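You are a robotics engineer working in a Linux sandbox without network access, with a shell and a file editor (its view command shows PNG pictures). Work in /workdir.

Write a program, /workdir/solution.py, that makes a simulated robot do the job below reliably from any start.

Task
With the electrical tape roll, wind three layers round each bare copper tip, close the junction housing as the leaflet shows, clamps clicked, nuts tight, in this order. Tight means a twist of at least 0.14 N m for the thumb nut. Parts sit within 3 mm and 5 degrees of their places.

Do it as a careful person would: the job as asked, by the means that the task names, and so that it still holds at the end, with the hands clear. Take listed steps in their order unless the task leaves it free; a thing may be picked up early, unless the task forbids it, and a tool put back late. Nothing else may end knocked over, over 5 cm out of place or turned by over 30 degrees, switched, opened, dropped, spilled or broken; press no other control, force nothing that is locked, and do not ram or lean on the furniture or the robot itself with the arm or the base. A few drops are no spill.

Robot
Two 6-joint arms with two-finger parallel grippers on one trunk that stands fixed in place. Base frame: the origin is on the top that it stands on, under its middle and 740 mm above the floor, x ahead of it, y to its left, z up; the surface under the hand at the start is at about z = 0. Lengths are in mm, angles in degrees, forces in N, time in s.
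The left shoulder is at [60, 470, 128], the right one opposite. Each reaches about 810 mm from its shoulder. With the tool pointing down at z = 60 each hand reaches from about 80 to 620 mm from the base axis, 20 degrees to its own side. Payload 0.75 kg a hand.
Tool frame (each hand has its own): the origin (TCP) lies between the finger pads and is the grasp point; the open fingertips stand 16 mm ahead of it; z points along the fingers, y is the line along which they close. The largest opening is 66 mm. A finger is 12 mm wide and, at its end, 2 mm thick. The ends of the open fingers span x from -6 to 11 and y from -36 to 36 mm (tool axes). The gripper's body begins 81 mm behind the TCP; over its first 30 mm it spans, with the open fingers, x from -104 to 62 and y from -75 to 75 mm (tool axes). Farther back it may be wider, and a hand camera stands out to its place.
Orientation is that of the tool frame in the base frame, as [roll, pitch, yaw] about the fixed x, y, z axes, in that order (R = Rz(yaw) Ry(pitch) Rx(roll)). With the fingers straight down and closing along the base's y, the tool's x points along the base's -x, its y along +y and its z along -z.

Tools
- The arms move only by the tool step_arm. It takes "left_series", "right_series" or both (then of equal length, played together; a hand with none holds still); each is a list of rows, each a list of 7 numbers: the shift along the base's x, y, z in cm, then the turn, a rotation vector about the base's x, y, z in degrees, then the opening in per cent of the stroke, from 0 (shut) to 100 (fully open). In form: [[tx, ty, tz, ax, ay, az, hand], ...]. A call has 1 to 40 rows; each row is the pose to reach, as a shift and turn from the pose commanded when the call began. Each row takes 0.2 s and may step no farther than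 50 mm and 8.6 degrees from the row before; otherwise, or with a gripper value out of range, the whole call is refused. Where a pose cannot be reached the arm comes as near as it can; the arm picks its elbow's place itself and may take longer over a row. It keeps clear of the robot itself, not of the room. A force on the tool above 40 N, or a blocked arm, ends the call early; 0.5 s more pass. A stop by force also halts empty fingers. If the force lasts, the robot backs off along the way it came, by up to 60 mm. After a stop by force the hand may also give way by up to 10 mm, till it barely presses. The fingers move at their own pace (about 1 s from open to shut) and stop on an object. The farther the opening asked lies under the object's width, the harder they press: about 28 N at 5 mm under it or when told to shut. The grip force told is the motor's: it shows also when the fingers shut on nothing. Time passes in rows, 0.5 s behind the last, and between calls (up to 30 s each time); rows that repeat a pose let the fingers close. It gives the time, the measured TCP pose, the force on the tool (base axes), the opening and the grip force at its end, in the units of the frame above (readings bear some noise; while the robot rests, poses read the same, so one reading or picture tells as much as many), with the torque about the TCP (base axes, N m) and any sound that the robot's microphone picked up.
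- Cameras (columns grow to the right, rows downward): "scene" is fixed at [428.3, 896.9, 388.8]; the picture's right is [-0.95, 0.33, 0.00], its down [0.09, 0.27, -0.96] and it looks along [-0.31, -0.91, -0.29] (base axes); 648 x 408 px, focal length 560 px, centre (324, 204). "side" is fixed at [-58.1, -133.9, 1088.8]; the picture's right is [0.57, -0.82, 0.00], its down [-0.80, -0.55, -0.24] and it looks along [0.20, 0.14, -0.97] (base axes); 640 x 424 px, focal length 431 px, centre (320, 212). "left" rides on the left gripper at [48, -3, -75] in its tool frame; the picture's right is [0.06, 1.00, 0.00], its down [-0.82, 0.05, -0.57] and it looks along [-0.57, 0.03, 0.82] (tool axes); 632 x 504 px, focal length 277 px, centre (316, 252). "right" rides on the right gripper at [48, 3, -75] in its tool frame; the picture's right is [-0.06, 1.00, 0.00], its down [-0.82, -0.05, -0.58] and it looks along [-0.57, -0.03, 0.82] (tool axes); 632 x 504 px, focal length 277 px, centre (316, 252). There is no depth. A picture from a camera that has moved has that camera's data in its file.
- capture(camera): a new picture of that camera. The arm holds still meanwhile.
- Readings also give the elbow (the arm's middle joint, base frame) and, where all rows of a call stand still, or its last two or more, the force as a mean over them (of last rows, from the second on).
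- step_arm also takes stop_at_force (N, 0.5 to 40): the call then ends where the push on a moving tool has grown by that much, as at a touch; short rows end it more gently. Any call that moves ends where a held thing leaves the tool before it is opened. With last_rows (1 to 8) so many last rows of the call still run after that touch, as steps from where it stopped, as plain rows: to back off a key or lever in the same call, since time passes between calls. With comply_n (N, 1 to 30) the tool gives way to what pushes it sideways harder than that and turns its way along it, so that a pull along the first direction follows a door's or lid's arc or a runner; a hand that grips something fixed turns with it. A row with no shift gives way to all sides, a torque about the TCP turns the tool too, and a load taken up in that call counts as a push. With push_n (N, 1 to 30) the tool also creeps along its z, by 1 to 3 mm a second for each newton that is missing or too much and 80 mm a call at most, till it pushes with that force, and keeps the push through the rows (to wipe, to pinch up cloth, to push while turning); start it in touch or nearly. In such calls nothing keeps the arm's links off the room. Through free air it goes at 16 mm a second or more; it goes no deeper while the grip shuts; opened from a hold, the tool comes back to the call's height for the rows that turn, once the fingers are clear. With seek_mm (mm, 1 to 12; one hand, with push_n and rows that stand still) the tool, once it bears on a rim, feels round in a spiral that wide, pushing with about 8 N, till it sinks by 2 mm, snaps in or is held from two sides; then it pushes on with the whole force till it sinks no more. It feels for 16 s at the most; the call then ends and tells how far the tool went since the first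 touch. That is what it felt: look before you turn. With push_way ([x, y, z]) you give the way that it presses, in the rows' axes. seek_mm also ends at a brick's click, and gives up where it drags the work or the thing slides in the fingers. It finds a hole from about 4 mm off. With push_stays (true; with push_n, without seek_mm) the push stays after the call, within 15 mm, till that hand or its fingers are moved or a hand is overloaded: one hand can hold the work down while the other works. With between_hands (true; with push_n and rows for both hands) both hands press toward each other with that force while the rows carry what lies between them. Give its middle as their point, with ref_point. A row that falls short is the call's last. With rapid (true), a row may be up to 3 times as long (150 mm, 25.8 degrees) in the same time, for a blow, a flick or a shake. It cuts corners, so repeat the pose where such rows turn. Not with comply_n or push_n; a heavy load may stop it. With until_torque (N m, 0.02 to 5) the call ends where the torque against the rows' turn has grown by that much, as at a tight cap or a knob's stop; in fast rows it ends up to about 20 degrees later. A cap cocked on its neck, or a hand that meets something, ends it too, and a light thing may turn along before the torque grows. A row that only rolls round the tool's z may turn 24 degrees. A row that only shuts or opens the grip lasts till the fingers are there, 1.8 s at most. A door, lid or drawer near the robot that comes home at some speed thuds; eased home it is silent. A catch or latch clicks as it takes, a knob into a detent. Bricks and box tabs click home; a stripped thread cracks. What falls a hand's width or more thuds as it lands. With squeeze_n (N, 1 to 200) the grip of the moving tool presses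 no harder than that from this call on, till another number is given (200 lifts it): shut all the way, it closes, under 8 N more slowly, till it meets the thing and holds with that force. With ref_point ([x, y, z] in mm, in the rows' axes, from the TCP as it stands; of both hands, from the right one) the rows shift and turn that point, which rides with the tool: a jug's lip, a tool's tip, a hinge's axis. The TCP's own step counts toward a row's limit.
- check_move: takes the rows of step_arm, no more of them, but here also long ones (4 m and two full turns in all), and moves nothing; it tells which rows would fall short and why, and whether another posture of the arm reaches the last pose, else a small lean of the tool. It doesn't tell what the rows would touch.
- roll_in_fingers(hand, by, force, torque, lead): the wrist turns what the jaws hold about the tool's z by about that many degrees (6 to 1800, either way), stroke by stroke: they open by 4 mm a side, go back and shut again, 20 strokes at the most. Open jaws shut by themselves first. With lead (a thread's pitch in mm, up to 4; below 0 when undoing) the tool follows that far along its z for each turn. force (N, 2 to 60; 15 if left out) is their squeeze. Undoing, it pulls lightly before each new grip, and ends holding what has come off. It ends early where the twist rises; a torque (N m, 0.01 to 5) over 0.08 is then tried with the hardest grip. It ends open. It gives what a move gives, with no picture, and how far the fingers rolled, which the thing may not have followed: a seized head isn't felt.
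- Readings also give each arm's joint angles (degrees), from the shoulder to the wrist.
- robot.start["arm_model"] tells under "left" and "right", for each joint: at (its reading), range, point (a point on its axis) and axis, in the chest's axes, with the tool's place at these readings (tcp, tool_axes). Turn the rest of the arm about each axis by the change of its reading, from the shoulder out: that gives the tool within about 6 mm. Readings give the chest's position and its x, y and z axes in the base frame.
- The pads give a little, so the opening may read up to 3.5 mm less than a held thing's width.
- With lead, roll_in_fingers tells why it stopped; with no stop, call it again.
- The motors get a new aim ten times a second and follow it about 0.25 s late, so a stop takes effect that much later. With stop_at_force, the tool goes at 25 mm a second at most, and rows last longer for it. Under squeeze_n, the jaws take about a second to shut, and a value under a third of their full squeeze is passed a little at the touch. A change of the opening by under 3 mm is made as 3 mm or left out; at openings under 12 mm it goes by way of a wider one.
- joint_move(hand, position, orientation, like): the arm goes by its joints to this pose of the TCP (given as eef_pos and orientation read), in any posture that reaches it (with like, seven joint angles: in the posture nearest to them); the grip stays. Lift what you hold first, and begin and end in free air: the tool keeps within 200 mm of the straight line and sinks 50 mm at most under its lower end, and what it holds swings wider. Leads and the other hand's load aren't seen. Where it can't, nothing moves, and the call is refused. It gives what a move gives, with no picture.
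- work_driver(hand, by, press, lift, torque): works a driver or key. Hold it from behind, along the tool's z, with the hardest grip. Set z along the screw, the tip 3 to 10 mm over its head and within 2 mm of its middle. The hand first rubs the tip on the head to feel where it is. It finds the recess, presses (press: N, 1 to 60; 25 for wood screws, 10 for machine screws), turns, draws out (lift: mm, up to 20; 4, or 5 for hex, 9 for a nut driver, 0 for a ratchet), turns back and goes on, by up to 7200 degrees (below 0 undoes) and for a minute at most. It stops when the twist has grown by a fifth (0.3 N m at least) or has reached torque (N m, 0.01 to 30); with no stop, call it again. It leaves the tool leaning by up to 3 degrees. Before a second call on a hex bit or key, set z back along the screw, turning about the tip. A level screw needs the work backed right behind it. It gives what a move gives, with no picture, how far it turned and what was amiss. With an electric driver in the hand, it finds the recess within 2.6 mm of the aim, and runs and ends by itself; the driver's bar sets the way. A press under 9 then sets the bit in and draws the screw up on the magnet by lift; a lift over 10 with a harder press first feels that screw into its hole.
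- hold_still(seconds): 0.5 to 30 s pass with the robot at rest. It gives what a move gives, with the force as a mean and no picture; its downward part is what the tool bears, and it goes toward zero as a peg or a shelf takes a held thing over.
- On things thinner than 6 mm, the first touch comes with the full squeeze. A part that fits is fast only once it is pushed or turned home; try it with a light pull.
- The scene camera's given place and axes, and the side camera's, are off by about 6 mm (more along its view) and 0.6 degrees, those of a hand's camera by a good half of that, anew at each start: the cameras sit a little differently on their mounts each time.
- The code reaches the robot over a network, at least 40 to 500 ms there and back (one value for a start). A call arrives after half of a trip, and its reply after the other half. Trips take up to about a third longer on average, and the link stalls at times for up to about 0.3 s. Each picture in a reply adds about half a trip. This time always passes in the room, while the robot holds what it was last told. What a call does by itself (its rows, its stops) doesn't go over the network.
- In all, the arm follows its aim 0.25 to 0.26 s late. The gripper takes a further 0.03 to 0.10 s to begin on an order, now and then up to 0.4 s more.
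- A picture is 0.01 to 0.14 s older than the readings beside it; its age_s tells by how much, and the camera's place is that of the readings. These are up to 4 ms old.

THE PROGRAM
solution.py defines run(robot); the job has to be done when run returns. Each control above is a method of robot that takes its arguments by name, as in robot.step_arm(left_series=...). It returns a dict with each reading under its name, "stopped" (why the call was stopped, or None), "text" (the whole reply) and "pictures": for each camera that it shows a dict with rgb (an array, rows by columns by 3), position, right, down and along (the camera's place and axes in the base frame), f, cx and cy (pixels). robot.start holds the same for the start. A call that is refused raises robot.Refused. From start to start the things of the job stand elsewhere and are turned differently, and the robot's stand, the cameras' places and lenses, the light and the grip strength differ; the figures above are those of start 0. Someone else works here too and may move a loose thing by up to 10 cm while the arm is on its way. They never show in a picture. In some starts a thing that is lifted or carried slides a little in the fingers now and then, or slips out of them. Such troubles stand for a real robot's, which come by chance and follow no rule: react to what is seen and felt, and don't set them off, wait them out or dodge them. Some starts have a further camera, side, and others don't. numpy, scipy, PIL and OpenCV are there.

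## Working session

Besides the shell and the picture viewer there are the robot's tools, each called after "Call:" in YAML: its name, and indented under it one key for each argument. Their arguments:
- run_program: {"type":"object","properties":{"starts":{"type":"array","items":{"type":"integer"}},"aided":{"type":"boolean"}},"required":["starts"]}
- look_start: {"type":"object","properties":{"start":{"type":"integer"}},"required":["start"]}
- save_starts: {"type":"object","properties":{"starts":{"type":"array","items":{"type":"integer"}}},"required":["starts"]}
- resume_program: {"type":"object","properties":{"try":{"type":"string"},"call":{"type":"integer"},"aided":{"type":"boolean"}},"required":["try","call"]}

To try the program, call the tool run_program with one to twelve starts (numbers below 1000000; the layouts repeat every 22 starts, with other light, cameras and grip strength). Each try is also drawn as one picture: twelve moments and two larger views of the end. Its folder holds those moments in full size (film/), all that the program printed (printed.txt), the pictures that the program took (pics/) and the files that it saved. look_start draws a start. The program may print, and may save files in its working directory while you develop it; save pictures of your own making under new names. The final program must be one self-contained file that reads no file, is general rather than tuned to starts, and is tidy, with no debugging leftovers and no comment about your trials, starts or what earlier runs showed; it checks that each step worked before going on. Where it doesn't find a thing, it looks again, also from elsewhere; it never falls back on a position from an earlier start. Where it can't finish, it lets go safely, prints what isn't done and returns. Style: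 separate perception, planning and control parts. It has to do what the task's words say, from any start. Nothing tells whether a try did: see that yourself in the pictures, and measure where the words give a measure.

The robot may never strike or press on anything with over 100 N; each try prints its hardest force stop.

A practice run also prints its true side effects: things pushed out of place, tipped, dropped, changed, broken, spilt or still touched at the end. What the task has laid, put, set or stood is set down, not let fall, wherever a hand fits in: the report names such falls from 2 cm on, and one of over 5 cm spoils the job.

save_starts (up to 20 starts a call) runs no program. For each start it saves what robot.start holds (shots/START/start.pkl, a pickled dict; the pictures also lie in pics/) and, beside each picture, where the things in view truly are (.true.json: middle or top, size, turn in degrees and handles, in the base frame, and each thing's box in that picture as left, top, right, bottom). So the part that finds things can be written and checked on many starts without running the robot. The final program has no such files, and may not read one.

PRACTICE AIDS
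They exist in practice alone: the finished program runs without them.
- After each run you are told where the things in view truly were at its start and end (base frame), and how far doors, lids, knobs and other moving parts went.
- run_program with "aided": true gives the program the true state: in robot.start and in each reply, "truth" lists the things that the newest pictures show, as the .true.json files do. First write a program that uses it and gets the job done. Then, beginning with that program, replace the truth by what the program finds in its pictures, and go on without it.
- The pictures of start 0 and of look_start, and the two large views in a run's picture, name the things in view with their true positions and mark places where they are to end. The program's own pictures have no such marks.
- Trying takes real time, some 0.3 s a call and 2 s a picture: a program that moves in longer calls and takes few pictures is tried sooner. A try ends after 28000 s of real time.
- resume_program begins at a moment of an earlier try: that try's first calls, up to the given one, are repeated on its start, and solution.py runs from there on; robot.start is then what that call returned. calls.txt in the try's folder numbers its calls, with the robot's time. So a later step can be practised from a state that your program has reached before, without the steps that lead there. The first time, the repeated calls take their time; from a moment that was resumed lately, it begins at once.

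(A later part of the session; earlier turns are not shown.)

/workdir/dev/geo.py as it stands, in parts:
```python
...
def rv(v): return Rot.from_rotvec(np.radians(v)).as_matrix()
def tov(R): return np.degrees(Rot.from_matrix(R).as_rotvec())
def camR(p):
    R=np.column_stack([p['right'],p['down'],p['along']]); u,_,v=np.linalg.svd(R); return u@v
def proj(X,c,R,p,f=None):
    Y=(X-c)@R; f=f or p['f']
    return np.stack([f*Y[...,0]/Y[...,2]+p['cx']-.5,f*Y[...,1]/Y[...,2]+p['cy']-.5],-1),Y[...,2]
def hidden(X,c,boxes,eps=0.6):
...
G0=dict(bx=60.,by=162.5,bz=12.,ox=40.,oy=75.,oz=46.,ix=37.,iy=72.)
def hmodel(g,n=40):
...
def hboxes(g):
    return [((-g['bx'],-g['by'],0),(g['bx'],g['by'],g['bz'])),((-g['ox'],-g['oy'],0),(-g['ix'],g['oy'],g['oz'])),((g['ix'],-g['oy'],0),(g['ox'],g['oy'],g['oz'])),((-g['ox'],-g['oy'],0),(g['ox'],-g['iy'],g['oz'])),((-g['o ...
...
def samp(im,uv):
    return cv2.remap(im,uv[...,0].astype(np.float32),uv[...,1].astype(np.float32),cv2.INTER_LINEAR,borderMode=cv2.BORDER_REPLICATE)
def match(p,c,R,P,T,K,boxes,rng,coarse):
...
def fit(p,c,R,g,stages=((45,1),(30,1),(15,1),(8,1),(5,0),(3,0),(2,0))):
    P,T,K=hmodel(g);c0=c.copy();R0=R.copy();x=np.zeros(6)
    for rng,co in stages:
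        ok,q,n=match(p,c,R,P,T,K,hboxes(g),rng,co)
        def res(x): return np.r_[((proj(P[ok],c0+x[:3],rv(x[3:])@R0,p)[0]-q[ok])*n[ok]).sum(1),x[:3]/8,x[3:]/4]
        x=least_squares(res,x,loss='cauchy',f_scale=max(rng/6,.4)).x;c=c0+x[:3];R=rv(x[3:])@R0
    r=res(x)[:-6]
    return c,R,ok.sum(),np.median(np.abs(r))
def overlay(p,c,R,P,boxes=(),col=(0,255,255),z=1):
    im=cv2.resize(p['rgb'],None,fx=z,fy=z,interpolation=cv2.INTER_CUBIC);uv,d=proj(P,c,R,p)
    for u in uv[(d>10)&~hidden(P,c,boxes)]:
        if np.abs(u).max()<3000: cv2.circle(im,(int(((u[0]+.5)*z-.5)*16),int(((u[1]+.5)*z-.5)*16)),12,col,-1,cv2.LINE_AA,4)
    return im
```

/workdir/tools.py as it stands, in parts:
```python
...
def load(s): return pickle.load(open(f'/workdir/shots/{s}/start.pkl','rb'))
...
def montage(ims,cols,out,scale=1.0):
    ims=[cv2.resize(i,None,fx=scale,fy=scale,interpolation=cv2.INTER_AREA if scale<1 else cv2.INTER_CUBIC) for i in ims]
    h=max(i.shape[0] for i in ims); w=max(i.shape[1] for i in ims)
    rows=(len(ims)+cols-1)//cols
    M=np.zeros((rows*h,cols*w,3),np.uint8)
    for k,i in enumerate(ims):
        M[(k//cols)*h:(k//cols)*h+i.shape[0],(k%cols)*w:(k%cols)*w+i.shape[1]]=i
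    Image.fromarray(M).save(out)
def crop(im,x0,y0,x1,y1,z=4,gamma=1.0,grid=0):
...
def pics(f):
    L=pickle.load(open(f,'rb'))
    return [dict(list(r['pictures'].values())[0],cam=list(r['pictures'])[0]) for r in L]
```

View /workdir/pics/m1.png

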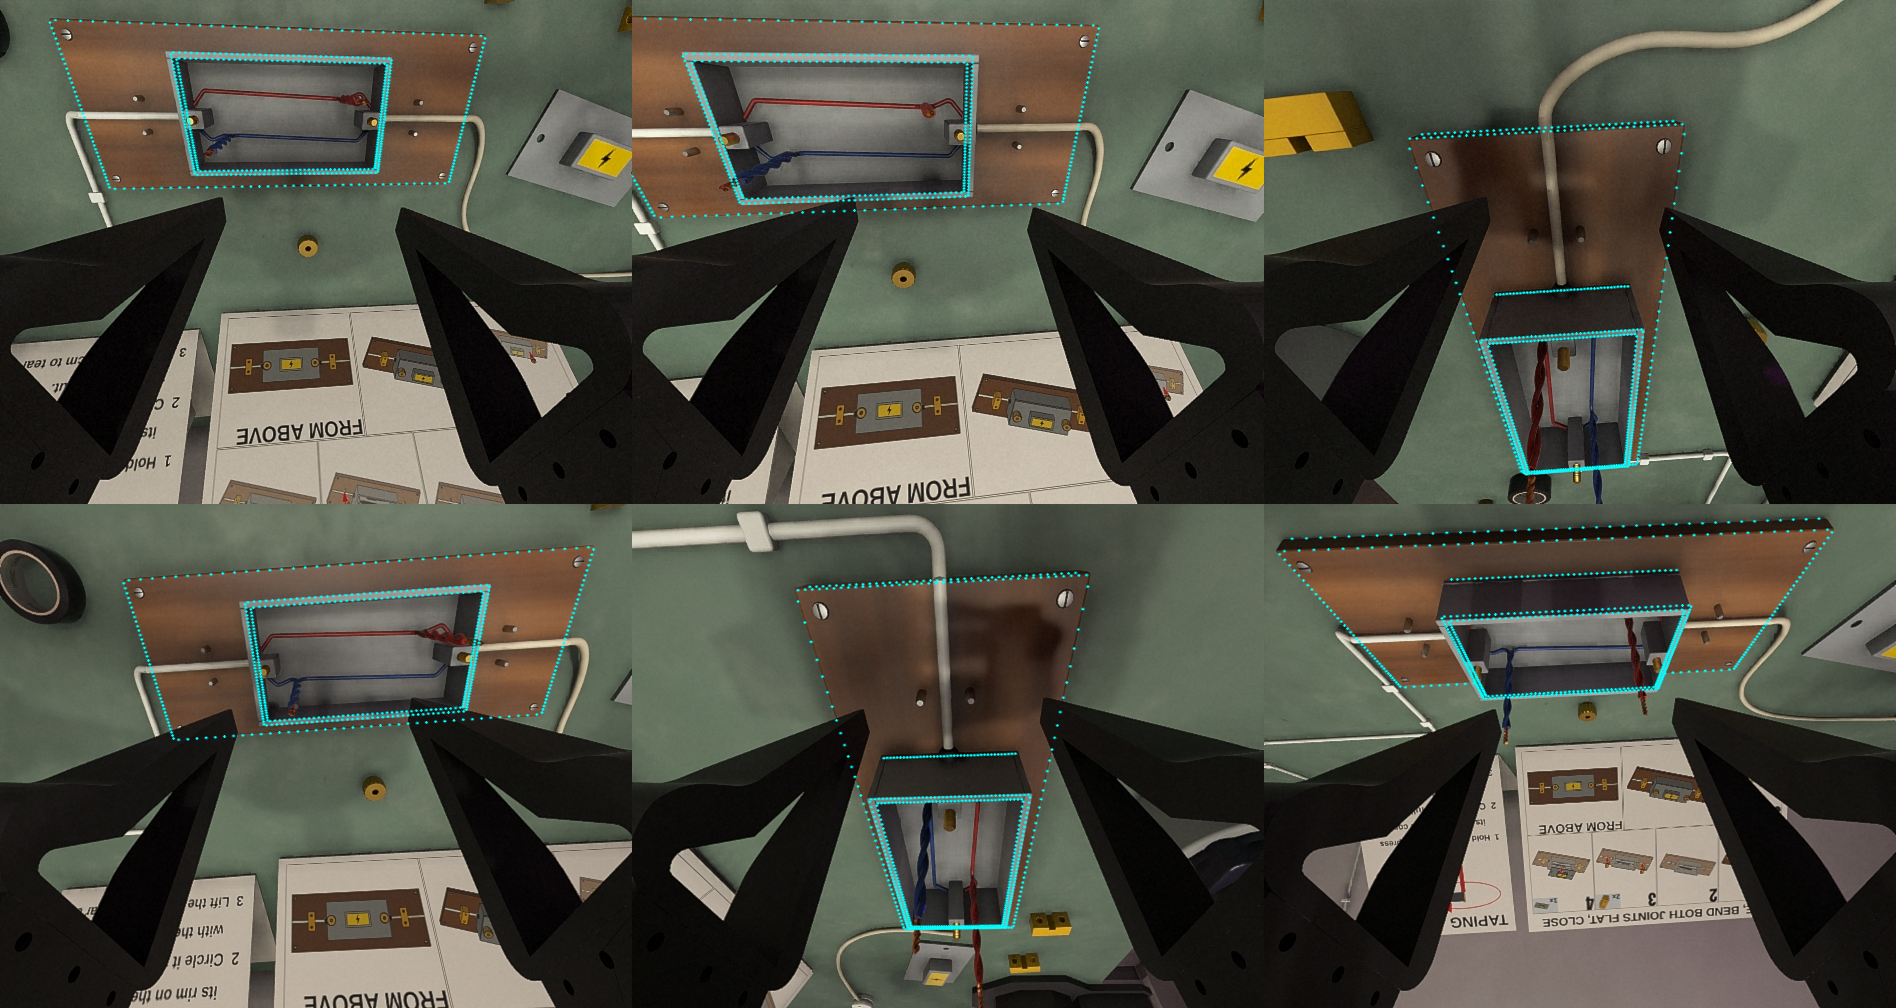

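```bash
cd /workdir; cat > dev/ba.py <<'EOF'
import sys; sys.path.insert(0,'dev')
from geo import *
import geo
from scipy.sparse import lil_matrix
P=pickle.load(open('dev/P4.pkl','rb'))
idx=[2,3,4,5,6,7,9,23,24,25,26,27,28,30,31]
g=dict(G0);g.update(oz=48,bz=10,ix=36.5,iy=71.5,by=162.5)
keys=['by','bz','ox','oy','oz','ix','iy']
cam={'left':np.zeros(4),'right':np.zeros(4)}
def pr(X,c,R,p,k):
    Y=(X-c)@R;u=Y[:,:2]/Y[:,2:];r2=(u**2).sum(1,keepdims=True)
    return u*(1+k[1]*r2)*p['f']*(1+k[0])+[p['cx']-.5+k[2],p['cy']-.5+k[3]]
for it in range(5):
    M=[]
    for k in idx:
        p=P[k];p['c'],p['R'],_,_=fit(p,p['c'],p['R'],g,((8,1),(4,0),(2.5,0),(2,0)))
        X,T,K=hmodel(g);M.append(match(p,p['c'],p['R'],X,T,K,hboxes(g),2,0))
    def res(x):
        gg=dict(g);gg.update(zip(keys,x[:7]));X=hmodel(gg)[0];o=[]
        for i,k in enumerate(idx):
            p=P[k];y=x[15+6*i:21+6*i];ok,q,n=M[i]
            kk=x[7:11] if p['cam']=='left' else x[11:15]
            o.append(((pr(X[ok],p['c']+y[:3],rv(y[3:])@p['R'],p,kk*(it>=3))-q[ok])*n[ok]).sum(1))
        return np.concatenate(o+[x[7:15]*.01])
    x=np.r_[[g[k] for k in keys],np.zeros(8+6*len(idx))]
    s=least_squares(res,x,loss='cauchy',f_scale=.4,max_nfev=25,x_scale='jac');x=s.x
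    g.update(zip(keys,x[:7]))
    print({k:round(float(v),2) for k,v in g.items()},np.round(x[7:15],4),np.median(np.abs(s.fun)))
pickle.dump((P,g),open('dev/P4g.pkl','wb'))
EOF
python3 dev/ba.py
```

```text
{'bx': 60.0, 'by': 161.62, 'bz': 11.16, 'ox': 40.03, 'oy': 75.28, 'oz': 48.01, 'ix': 36.47, 'iy': 71.83} [ 0.  0.  0. -0. -0.  0. -0.  0.] 0.19760530993884445
{'bx': 60.0, 'by': 161.18, 'bz': 11.98, 'ox': 40.16, 'oy': 75.64, 'oz': 47.9, 'ix': 36.58, 'iy': 72.1} [-0. -0. -0.  0.  0. -0. -0.  0.] 0.1675822433406106
{'bx': 60.0, 'by': 161.01, 'bz': 12.03, 'ox': 40.16, 'oy': 75.61, 'oz': 47.81, 'ix': 36.57, 'iy': 72.06} [ 0. -0.  0. -0. -0.  0. -0.  0.] 0.15875141186224143
{'bx': 60.0, 'by': 160.77, 'bz': 11.93, 'ox': 40.08, 'oy': 75.43, 'oz': 47.63, 'ix': 36.5, 'iy': 71.89} [-4.0000e-03 -3.0000e-04 -1.3870e-01 -4.3020e-01 -9.0000e-03  1.9000e-03
  4.8000e-03 -2.1669e+00] 0.15520009942309845
{'bx': 60.0, 'by': 160.38, 'bz': 11.86, 'ox': 39.99, 'oy': 75.17, 'oz': 47.58, 'ix': 36.41, 'iy': 71.65} [-1.0000e-03 -4.0000e-04 -9.1700e-02  5.5200e-02 -5.7000e-03 -0.0000e+00
  1.7900e-01 -1.4808e+00] 0.15315315483439595
```

```bash
cd /workdir; sed -i "s/g.update(oz=48,bz=10,ix=36.5,iy=71.5,by=162.5)/g.update(oz=47.6,bz=12,ix=36.4,iy=71.5,by=160)/; s/gg.update(zip(keys,x\[:7\]))/gg.update(zip(keys[1:],x[1:7]))/; s/o+\[x\[7:15\]\*.01\]/o+[x[7:15]*.01,[x[0]-160]]/; s/it>=3/it>=4/" dev/ba.py; python3 dev/ba.py; python3 - <<'EOF'
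import sys; sys.path.insert(0,'dev')
from geo import *
P,g=pickle.load(open('dev/P4g.pkl','rb'))
g.update(bz=12,ox=40,oy=75,oz=47.6,ix=36.4,iy=71.4)
idx=[2,3,4,5,6,7,9,23,24,25,26,27,28,30,31]
H=np.array([180.,0,0])
for k in idx:
    p=P[k];c0=p['position']-H;R0=camR(p)
    c,R,n,r=fit(p,p['c'],p['R'],g,((3,0),(2,0)));p['c']=c;p['R']=R
    print(k,p['cam'],np.round(c-c0,1),np.round(tov(R@R0.T),1),n,round(r,2))
pickle.dump((P,g),open('dev/P4g.pkl','wb'))
def circ(c,r,n=16):
    a=np.arange(n)*2*np.pi/n; return np.array(c)+r*np.c_[np.cos(a),np.sin(a),0*a]
X=[]
for s in(1,-1):
    X+=[circ((0,64*s,58.5),2.5,8),circ((0,64*s,47),3,8)]
    for t in(1,-1): X+=[circ((12*t,105*s,24),2,8),circ((12*t,105*s,12),2,8)]
    X+=[np.array([[-14*s,45*s,z] for z in(24,86,100)])]
X=np.vstack(X)
ims=[]
for k,pt in [(4,(0,85,30)),(6,(0,85,30)),(27,(0,-85,30)),(31,(0,70,50)),(31,(0,-70,50)),(25,(0,-85,30))]:
    p=P[k];im=overlay(p,p['c'],p['R'],X,z=4);u=(proj(np.array(pt,float),p['c'],p['R'],p)[0]*4).astype(int)
    ims.append(im[max(u[1]-330,0):u[1]+330,max(u[0]-320,0):u[0]+320])
montage(ims,3,'pics/m1.png')
EOF
```

```text
{'bx': 60.0, 'by': 160.0, 'bz': 11.73, 'ox': 39.92, 'oy': 74.99, 'oz': 47.46, 'ix': 36.36, 'iy': 71.48} [ 0. -0.  0.  0.  0. -0.  0.  0.] 0.15244755541242558
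{'bx': 60.0, 'by': 160.0, 'bz': 11.72, 'ox': 39.92, 'oy': 74.99, 'oz': 47.45, 'ix': 36.35, 'iy': 71.48} [-0.  0.  0. -0.  0.  0.  0. -0.] 0.15081626209180482
{'bx': 60.0, 'by': 160.0, 'bz': 11.72, 'ox': 39.92, 'oy': 74.99, 'oz': 47.45, 'ix': 36.35, 'iy': 71.48} [ 0. -0.  0.  0. -0.  0. -0. -0.] 0.15086216343821068
{'bx': 60.0, 'by': 160.0, 'bz': 11.72, 'ox': 39.92, 'oy': 74.99, 'oz': 47.45, 'ix': 36.35, 'iy': 71.48} [ 0.  0. -0. -0.  0.  0. -0.  0.] 0.1523283110466551
{'bx': 60.0, 'by': 160.0, 'bz': 11.82, 'ox': 39.91, 'oy': 74.93, 'oz': 47.53, 'ix': 36.34, 'iy': 71.43} [-1.400e-03 -3.000e-04 -1.221e-01 -1.427e-01 -4.200e-03 -9.000e-04
  1.193e-01 -1.205e+00] 0.1515942330131042
2 left [-3.1  1.3 -2.5] [ 3.8 -4.2 -2.9] 480 0.17
3 left [-2.3  3.5 -2.3] [ 3.8 -4.1 -4.1] 423 0.14
4 left [-0.7  3.8 -0.9] [ 4.2 -3.8 -4.6] 305 0.23
5 left [9.5 5.4 5.7] [ 3.6 -3.8 -5.4] 548 0.12
6 left [9.3 5.3 5.6] [ 3.4 -3.7 -5.8] 508 0.2
7 left [ 7.5  8.  -0.2] [ 3.6 -3.7 -6.1] 513 0.13
9 left [2.3 1.8 4. ] [ 4.5 -3.8 -3.7] 322 0.15
23 right [-12.5   4.3  -0.8] [ 1.7 -2.3 -0.1] 469 0.17
24 right [-11.6   2.9  -0.7] [ 1.7 -2.4  0.1] 413 0.14
25 right [-11.1   2.2  -0.9] [ 1.6 -2.6  0.2] 403 0.18
26 right [-4.1  2.4  0.6] [ 1.6 -2.1  0.8] 551 0.1
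27 right [-3.9  2.   0.7] [ 1.5 -2.   0.9] 508 0.17
28 right [-2.8 -0.5  1. ] [ 1.2 -2.6  0.2] 520 0.13
30 right [-7.3  4.4 -0. ] [ 1.  -2.   0.2] 359 0.13
31 right [-16.9   3.4  -2.1] [ 1.7 -1.   2. ] 536 0.22
```

View /workdir/pics/m1.png

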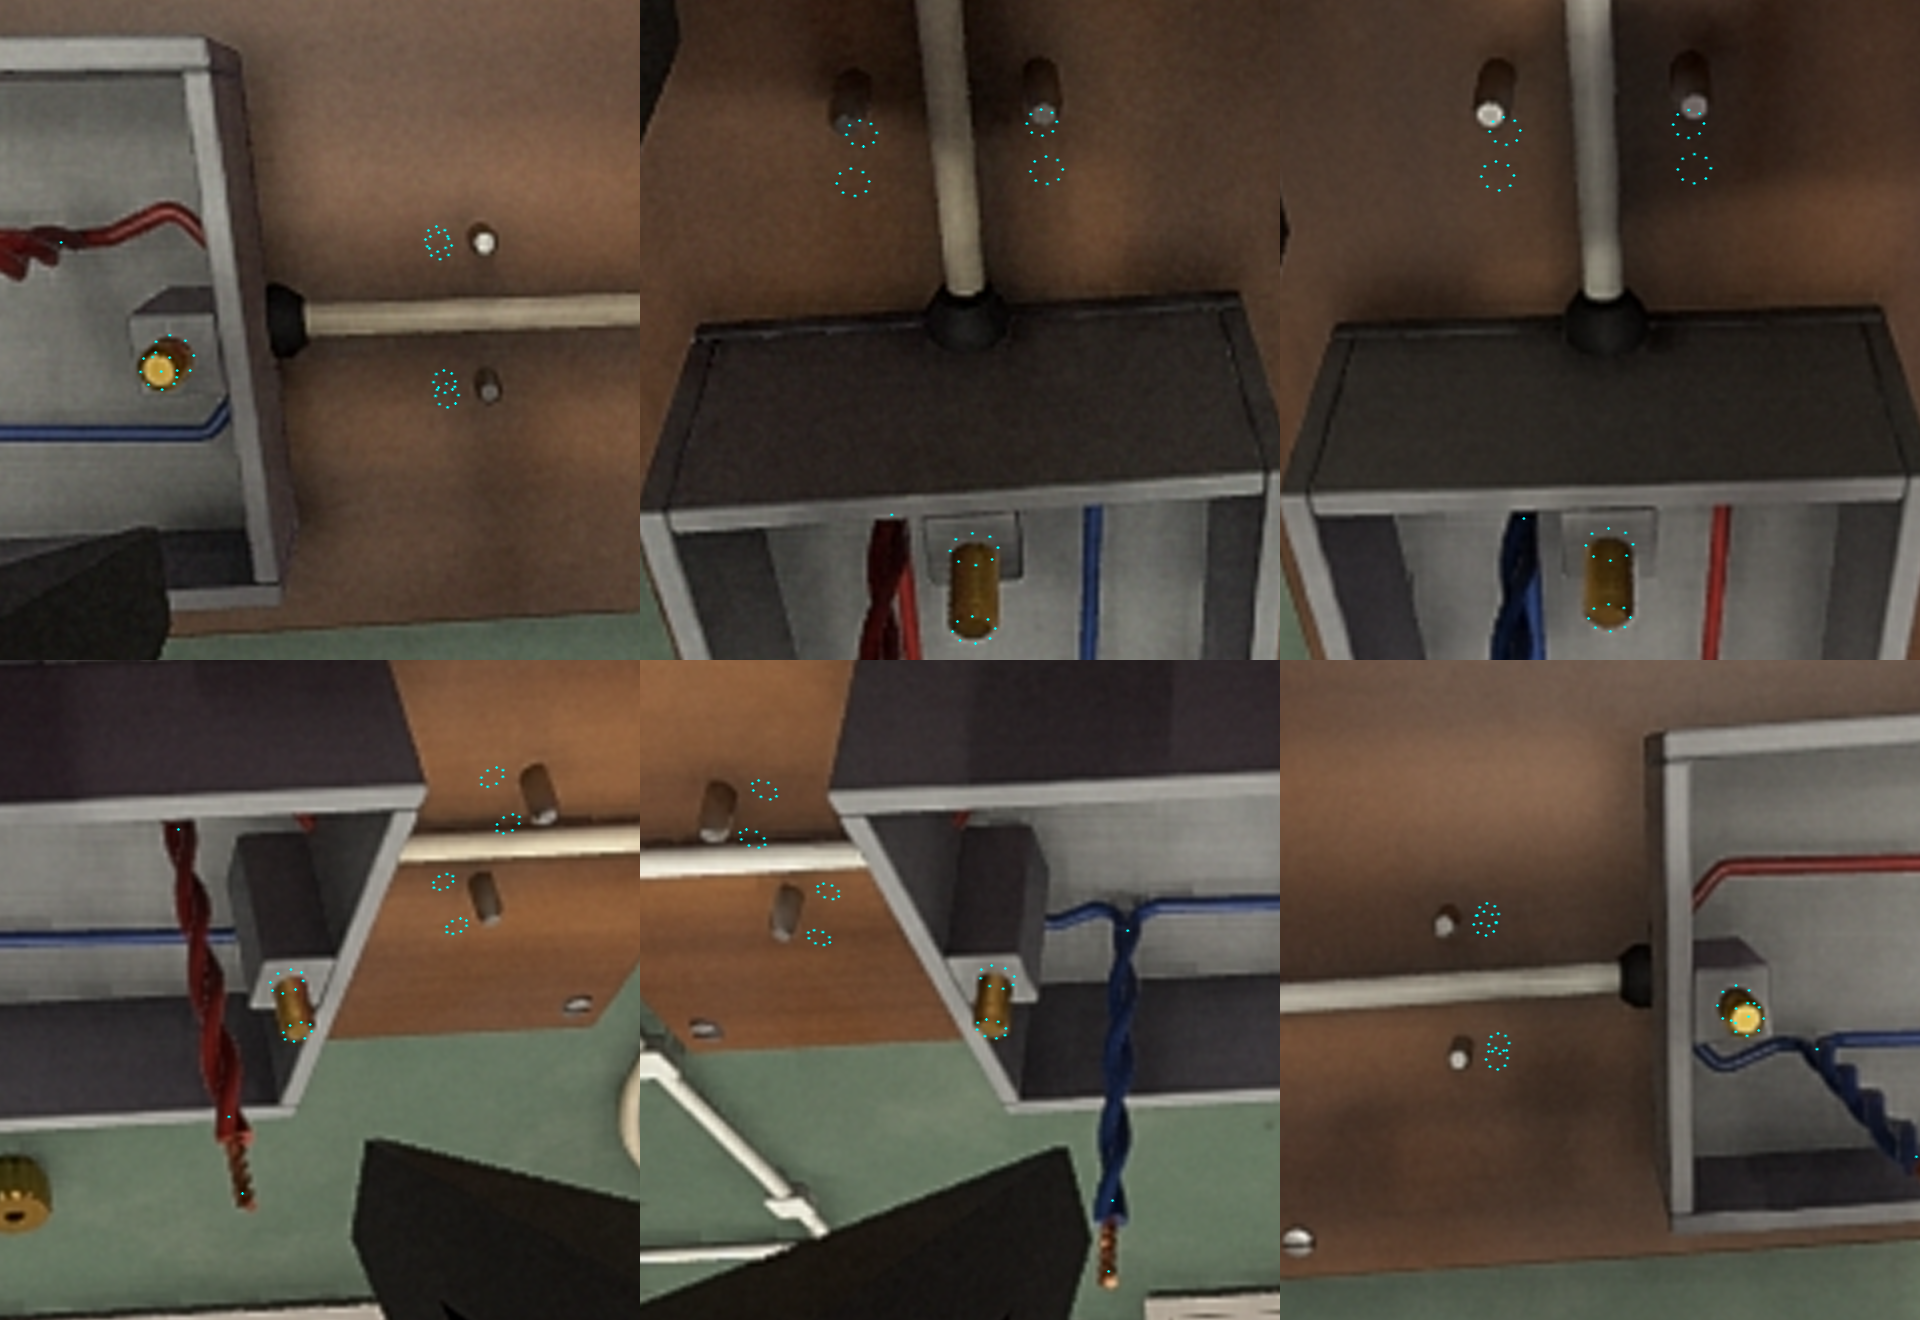

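```bash
cd /workdir; cat > dev/tri.py <<'EOF'
import sys; sys.path.insert(0,'dev')
from geo import *
from scipy.optimize import minimize
P,g=pickle.load(open('dev/P4g.pkl','rb'))
idx=[2,3,4,5,6,7,9,23,24,25,26,27,28,30,31]
def circ(c,r,n=16):
    a=np.arange(n)*2*np.pi/n; return np.array(c)+r*np.c_[np.cos(a),np.sin(a),0*a]
for k in idx:
    I=P[k]['I'];P[k]['ch']=(I[...,2]+4)/(I[...,0]+4);P[k]['L']=np.log(I.sum(2)+20)
def cost(x,r,ch):
    t=0
    for k in idx:
        p=P[k];u,z=proj(x[None],p['c'],p['R'],p)
        if not(10<u[0,0]<620 and 10<u[0,1]<490) or p['fm'][int(u[0,1]),int(u[0,0])] or hidden(x[None]+[0,0,1],p['c'],hboxes(g))[0]: continue
        a=samp(p[ch],proj(np.vstack([circ(x,r*.4),circ(x,r*.75)]),p['c'],p['R'],p)[0][None]).mean();b=samp(p[ch],proj(circ(x,r*1.35),p['c'],p['R'],p)[0][None]).mean()
        t-=a-b
    return t
for s in(1,-1):
    for t in(1,-1):
        x=np.array([12*t,112.5*s,22.5]);r=minimize(cost,x,(1.8,'ch'),'Nelder-Mead',options=dict(initial_simplex=x+np.vstack([np.zeros(3),np.eye(3)])));print('pin',np.round(r.x,2))
        x=np.array([50*t,150*s,13.]);r=minimize(cost,x,(4,'ch'),'Nelder-Mead',options=dict(initial_simplex=x+np.vstack([np.zeros(3),np.eye(3)])));print('screw',np.round(r.x,2))
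    x=np.array([0,64*s,58.5]);r=minimize(cost,x,(2.3,'L'),'Nelder-Mead',options=dict(initial_simplex=x+np.vstack([np.zeros(3),np.eye(3)*.5])));print('stud',np.round(r.x,2))
# rectified views
def rect(p,c,R,z,x0,x1,y0,y1,s=6,T=np.eye(3),o=np.zeros(3)):
    xs,ys=np.meshgrid(np.arange(x0,x1,1/s),np.arange(y0,y1,1/s));X=np.stack([xs,ys,0*xs+z],-1)@T.T+o
    im=cv2.remap(p['rgb'],*proj(X,c,R,p)[0].astype(np.float32).transpose(2,0,1),cv2.INTER_CUBIC)
    for v in range(int(np.ceil(x0/10))*10,x1,10): cv2.line(im,((v-x0)*s,0),((v-x0)*s,10),(0,255,255));cv2.putText(im,str(v),((v-x0)*s-8,22),0,.4,(0,255,255))
    for v in range(int(np.ceil(y0/10))*10,y1,10): cv2.line(im,(0,(v-y0)*s),(10,(v-y0)*s),(0,255,255));cv2.putText(im,str(v),(12,(v-y0)*s+4),0,.4,(0,255,255))
    return im
p=P[31];T=np.array([[0,0,1],[1,0,0],[0,1,0.]])
montage([rect(p,p['c'],p['R'],-14,20,70,60,110,10,T),rect(p,p['c'],p['R'],14,-70,-20,60,110,10,T),rect(P[6],P[6]['c'],P[6]['R'],47.6,-25,25,40,90,10)],3,'pics/m1.png')
EOF
python3 dev/tri.py
```

```text
pin [ 11.93 112.43  22.86]
screw [ 51.22 151.51  12.44]
pin [-12.   112.39  22.72]
screw [-51.2  151.4   12.59]
stud [-0.35 63.83 60.34]
pin [  12.   -112.45   22.67]
screw [  51.31 -151.68   12.29]
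pin [ -12.   -112.48   22.7 ]
screw [ -51.23 -151.46   12.32]
stud [  0.29 -64.28  56.45]
```

View /workdir/pics/m1.png

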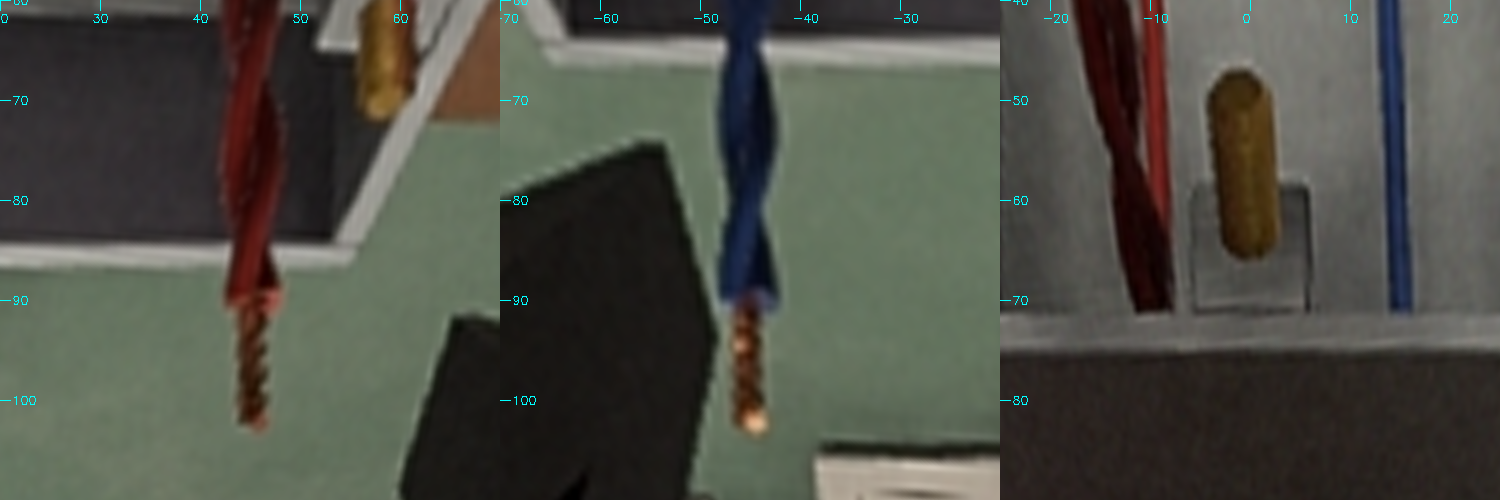

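```bash
cd /workdir; python3 - <<'EOF'
import sys; sys.path.insert(0,'dev')
from geo import *
ims=[]
for s in range(22):
    st=load(s)
    o=f'{s} '
    for h in('left','right'):
        p=st['pictures'][h];Rt=Rot.from_euler('xyz',st[h+'_orientation'],degrees=True).as_matrix()
        c=Rt.T@(p['position']-st[h+'_eef_pos']);R=Rt.T@camR(p)
        o+=f"{np.round(c,1)} {np.round(tov(R),1)} f={p['f']} {p['rgb'].shape[:2]} {p['cx']} | "
        if h=='right' and s<12: ims.append(p['rgb'])
    if s<8: print(o)
montage(ims,4,'pics/m1.png',0.75)
P=pics('runs/004_start0/log.pkl')
montage([crop(P[k]['rgb'],0,170,632,504,1.5,0.45,50) for k in (0,42,41,40)],2,'pics/m2.png')
EOF
```

```text
0 [ 48.6  -2.3 -73.7] [-28.1 -26.3  83.6] f=277.2 (504, 632) 316.0 | [ 48.4   3.9 -73.9] [-27.  -28.4  90.2] f=277.2 (504, 632) 316.0 | 
1 [ 48.8  -2.5 -73.8] [-28.  -26.5  83.6] f=277.2 (504, 632) 316.0 | [ 48.4   3.7 -74.1] [-26.8 -28.6  90.2] f=277.2 (504, 632) 316.0 | 
2 [ 48.3  -2.4 -73.9] [-28.1 -26.4  83.6] f=277.2 (504, 632) 316.0 | [ 48.3   3.9 -74.3] [-26.7 -28.5  90.2] f=277.2 (504, 632) 316.0 | 
3 [ 48.6  -2.5 -74.1] [-28.2 -26.4  83.7] f=277.2 (504, 632) 316.0 | [ 48.3   3.8 -74.1] [-26.9 -28.4  90.3] f=277.2 (504, 632) 316.0 | 
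4 [ 48.6  -2.3 -73.9] [-28.1 -26.4  83.6] f=277.2 (504, 632) 316.0 | [ 48.6   4.1 -74. ] [-26.9 -28.5  90.2] f=277.2 (504, 632) 316.0 | 
5 [ 48.5  -2.2 -74.1] [-28.1 -26.5  83.6] f=277.2 (504, 632) 316.0 | [ 48.4   3.7 -74.1] [-26.8 -28.6  90.2] f=277.2 (504, 632) 316.0 | 
6 [ 48.4  -2.2 -74. ] [-28.1 -26.4  83.6] f=277.2 (504, 632) 316.0 | [ 48.8   3.8 -74.2] [-26.8 -28.5  90.2] f=277.2 (504, 632) 316.0 | 
7 [ 48.5  -2.  -73.8] [-28.1 -26.5  83.7] f=277.2 (504, 632) 316.0 | [ 47.8   3.9 -73.4] [-26.9 -28.4  90.2] f=277.2 (504, 632) 316.0 | 
```

View /workdir/pics/m1.png

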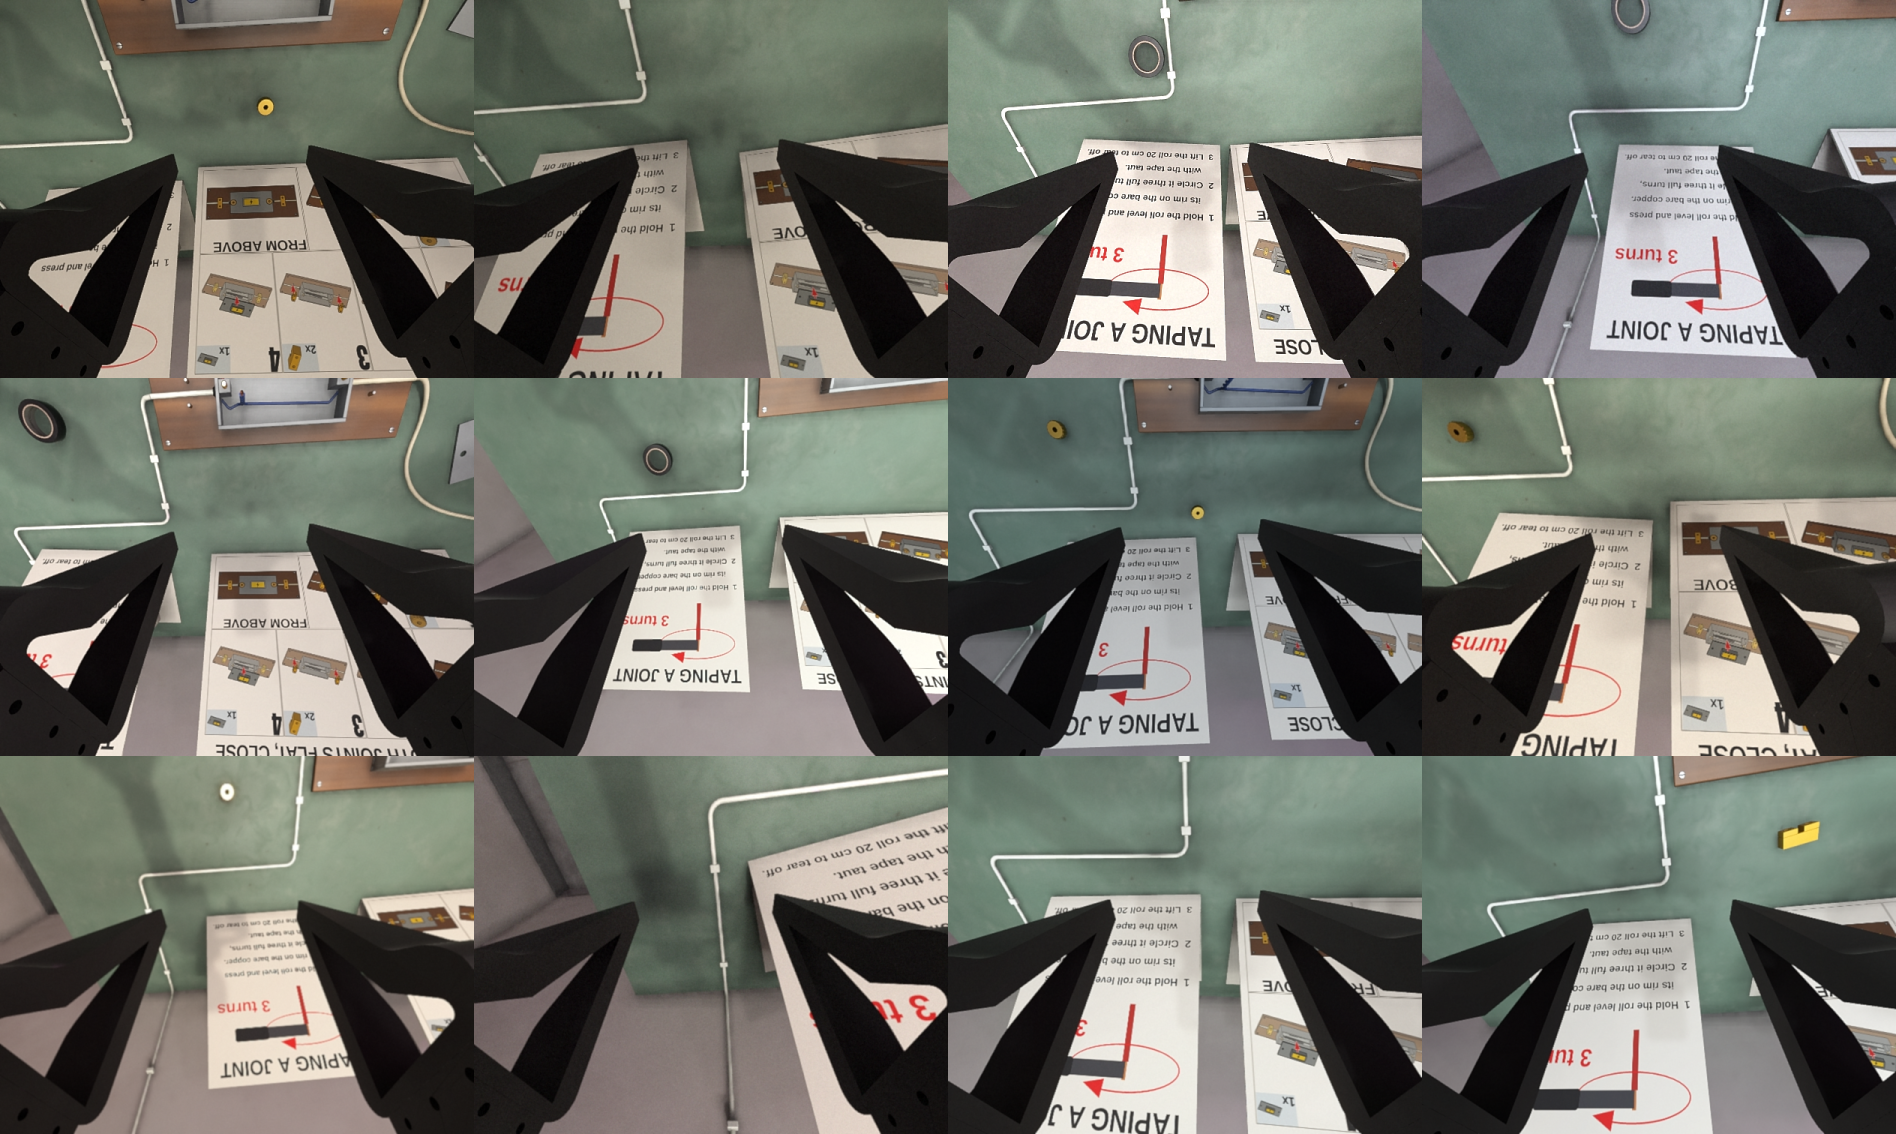

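View /workdir/pics/m2.png

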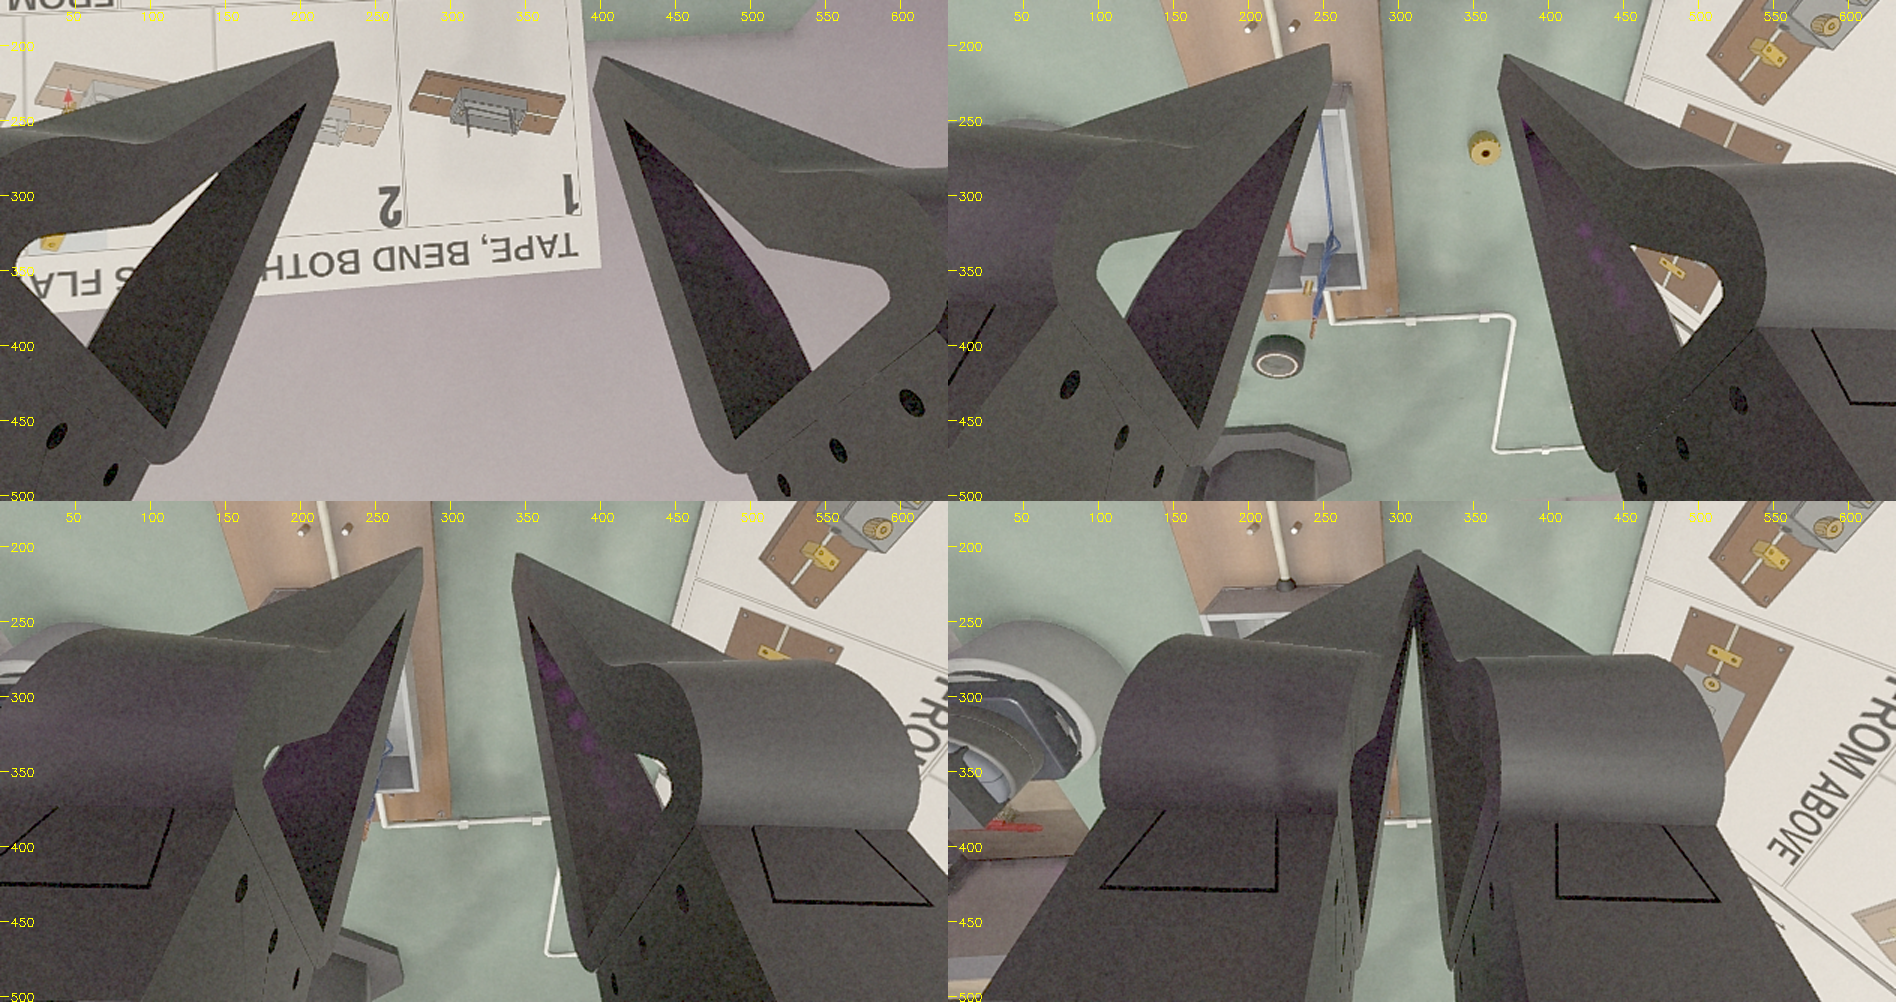

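```bash
cd /workdir; cat > dev/fing.py <<'EOF'
import sys; sys.path.insert(0,'dev')
from geo import *
from scipy.sparse import lil_matrix
V=[]
for s in range(22):
    st=load(s)
    for h in('left','right'):
        p=dict(st['pictures'][h]);Rt=Rot.from_euler('xyz',st[h+'_orientation'],degrees=True).as_matrix()
        p.update(c0=Rt.T@(p['position']-st[h+'_eef_pos']),R0=Rt.T@camR(p),gap=st[h+'_finger_gap'],h=h,id=len(V));V.append(p)
nom={h:(np.mean([p['c0'] for p in V if p['h']==h],0),Rot.from_matrix([p['R0'] for p in V if p['h']==h]).mean().as_matrix()) for h in('left','right')}
for h in nom: print(h,np.round(nom[h][0],2),np.round(nom[h][1].T,4).tolist())
for p in V: p['c0'],p['R0']=nom[p['h']]
P=pics('runs/004_start0/log.pkl')
for k,gap in((42,None),(41,None)):
    p=dict(P[k]);p.update(c0=nom['left'][0],R0=nom['left'][1],gap={42:.65*66.1,41:.35*66.1}[k],h='left',id=0,free=1);V.append(p)
# initial lines from left image, left finger pixels + assumed y
p=V[0]
def back(u,v,y):
    d=p['R0']@[(u-315.5)/p['f'],(v-251.5)/p['f'],1];X=p['c0']+d*(y-p['c0'][1])/d[1];return np.array([X[0],-X[1]-33.05,X[2]])
# finger frame: y outward from the pad
def tri(a,b):
    def r(X): 
        return np.r_[proj(np.array([X[0],-X[1]-33.05,X[2]]),p['c0'],p['R0'],p)[0]-a,proj(np.array([X[0],X[1]+33.05,X[2]]),p['c0'],p['R0'],p)[0]-b]
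    return least_squares(r,[0,0,0.]).x
LN=np.array([[tri((219,197),(405,208)),tri((30,250),(590,277))],[tri((222.5,199),(400.5,209)),tri((225,220),(396,230))],[tri((224,224),(396,233)),tri((140,440),(463,445))],
 [tri((100,318),(510,335)),tri((35,327),(572,347))],[tri((102,317),(509,333)),tri((140,288),(468,294))],[tri((15,363),(585,378)),tri((55,399),(545,412))]])
print(np.round(LN,1))
n=14;t=(np.arange(n)+.5)/n
def model(LN,gap):
    X=(LN[:,:1]+t[None,:,None]*(LN[:,1:]-LN[:,:1])).reshape(-1,3)+[0,gap/2,0];T=np.repeat(LN[:,1]-LN[:,0],n,0);T/=np.linalg.norm(T,axis=1,keepdims=True)
    return np.vstack([X,X*[1,-1,1]]),np.vstack([T,T*[1,-1,1]])
pol=None
def mt(p,c,R,X,T,rng):
    global pol
    uv,z=proj(X,c,R,p);tt=proj(X+T*.1,c,R,p)[0]-uv;tt/=np.linalg.norm(tt,axis=1,keepdims=True);nn=np.stack([-tt[:,1],tt[:,0]],1)
    if 'L' not in p: p['L']=cv2.GaussianBlur(p['rgb'].astype(np.float32).mean(2),(0,0),.7)
    s=np.arange(-rng,rng+.01,.5);pr=gaussian_filter1d(samp(p['L'],uv[:,None]+s[None,:,None]*nn[:,None]),1.2,axis=1,order=1)
    if pol is None: pol=np.repeat(np.sign(pr.sum(1).reshape(-1,n).sum(1)),n);print(pol[::n])
    pr*=pol[:,None];Ls=samp(p['L'],uv[:,None]+s[None,:,None]*nn[:,None]);pr2=pr/(Ls+10) if rng>4 else pr
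    j=pr2[:,1:-1].argmax(1)+1;i=np.arange(len(X));a,b,d=pr[i,j-1],pr[i,j],pr[i,j+1]
    ok=(b>2)&(uv[:,0]>3)&(uv[:,0]<628)&(uv[:,1]<500)
    if p.get('free'): ok&=np.tile(np.repeat([1,1,1,0,0,0],n),2)>0;ok&=~np.tile(np.r_[t>.5,np.zeros(5*n,bool)],2)
    if rng<=4: ok&=(b>=a)&(b>=d)
    off=s[j]+np.clip(.25*(a-d)/np.minimum(a-2*b+d,-1e-6),-.5,.5)
    return ok,uv+off[:,None]*nn,nn
Y=np.zeros((44,6));gp=np.zeros(2)
def cam(p,Y): y=Y[p['id']];return p['c0']+y[:3],rv(y[3:])@p['R0']
L0=LN.copy()
for it,rng in enumerate((6,30,20,10,5,3,3,2)):
    gaps=lambda gp:[p['gap']+(gp[i-44] if i>=44 else 0) for i,p in enumerate(V)]
    M=[mt(p,*cam(p,Y),*model(LN,g),rng) for p,g in zip(V,gaps(gp))]
    if it==0: continue
    def res(x):
        L=x[:36].reshape(6,2,3);Y=x[38:].reshape(44,6);o=[]
        for p,g,(ok,q,nn) in zip(V,gaps(x[36:38]),M):
            o.append(((proj(model(L,g)[0][ok],*cam(p,Y),p)[0]-q[ok])*nn[ok]).sum(1))
        return np.concatenate(o+[(Y/[3,3,3,.4,.4,.4]).ravel()*.3,(L-L0).ravel()*(.03 if it>3 else 3),x[36:38]*.3])
    x=np.r_[LN.ravel(),gp,Y.ravel()]
    S=lil_matrix((len(res(x)),len(x)));r=0
    for p,m in zip(V,M): k=m[0].sum();S[r:r+k,:38]=1;S[r:r+k,38+6*p['id']:44+6*p['id']]=1;r+=k
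    for j in range(264): S[r+j,38+j]=1
    for j in range(38): S[r+264+j,j]=1
    from scipy.optimize._numdiff import approx_derivative
    for _ in range(6):
        f=res(x);J=approx_derivative(res,x,sparsity=S,method='2-point',abs_step=1e-4).toarray();w=np.ones(len(f));w[:r]=1/(1+(f[:r]/max(.4,rng/6))**2)
        x=x-np.linalg.solve(J.T@(J*w[:,None]),J.T@(w*f))
    LN=x[:36].reshape(6,2,3);gp=x[36:38];Y=x[38:].reshape(44,6);print(rng,np.median(np.abs(f[:r])),r)
print(np.round(LN,2).tolist(),gp);print(Y.mean(0),Y.std(0));print(np.round(Y[:8],2))
pickle.dump((LN,Y,nom),open('dev/fing.pkl','wb'))
montage([overlay(p,*cam(p,Y),model(LN,p['gap'])[0])[170:] for p in (V[3],V[11],V[17],V[44])],2,'pics/m1.png')
EOF
python3 dev/fing.py
```

```text
left [ 48.55  -2.24 -73.86] [[0.06, 0.9982, 0.0], [-0.8168, 0.0491, -0.5748], [-0.5738, 0.0344, 0.8183]]
right [ 48.43   3.8  -74.06] [[-0.0597, 0.9982, -0.0], [-0.8169, -0.0489, -0.5747], [-0.5737, -0.0343, 0.8184]]
[[[ -8.   11.1  47.1]
  [ 22.3  10.6 -39.7]]

 [[-15.6  14.4  61.5]
  [-25.5  13.   56.4]]

 [[-33.3  17.1  65.9]
  [-37.9  11.1 -41.8]]

 [[-13.5  24.6 -22.3]
  [  0.6  23.1 -36.8]]

 [[-10.6  21.8 -24.2]
  [-80.1  76.8  62.9]]

 [[ -9.   30.8 -38.4]
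  [-21.8  27.3 -39.8]]]
[-1.  1.  1.  1. -1.  1.  1. -1. -1. -1.  1. -1.]
30 1.509402185676084 6987
20 0.9283005645599927 6869
10 0.7544239181469262 6747
5 0.2584658729394609 6679
3 0.17282704161359902 5823
3 0.1774557944043017 3236
2 0.12729015064445193 2705
[[[2.42, -1.29, 38.3], [18.77, 28.27, -37.59]], [[-18.37, 0.06, 19.07], [-5.09, 4.74, 28.87]], [[0.04, 0.54, 34.0], [-25.62, 7.56, -38.86]], [[-13.5, 24.6, -22.26], [0.63, 23.06, -36.78]], [[8.44, -2.93, -18.2], [-24.58, 10.65, 79.91]], [[1.63, 39.53, -35.51], [-14.73, 24.22, -44.19]]] [-1.03785837 -2.23762642]
[-0.33248239 -0.5452251   0.17163684 -0.07164748 -0.00799894  0.02383674] [2.54985752 1.75479794 3.14778723 0.27792309 0.20003621 0.29235227]
[[ 4.01 -0.58 -3.41 -0.53  0.12 -0.27]
 [ 2.86 -1.69 -2.77  0.33  0.04  0.63]
 [ 3.44  1.82  1.32 -0.71  0.06 -0.09]
 [-1.15 -1.28 -4.04 -0.07  0.15 -0.62]
 [ 0.23  1.64  0.27 -0.38 -0.24 -0.48]
 [ 1.07  1.88 -2.26  0.22  0.01  0.46]
 [-1.05 -2.38 -1.97 -0.14  0.13  0.  ]
 [ 1.58  2.54 -2.66 -0.25  0.25 -0.15]]
```

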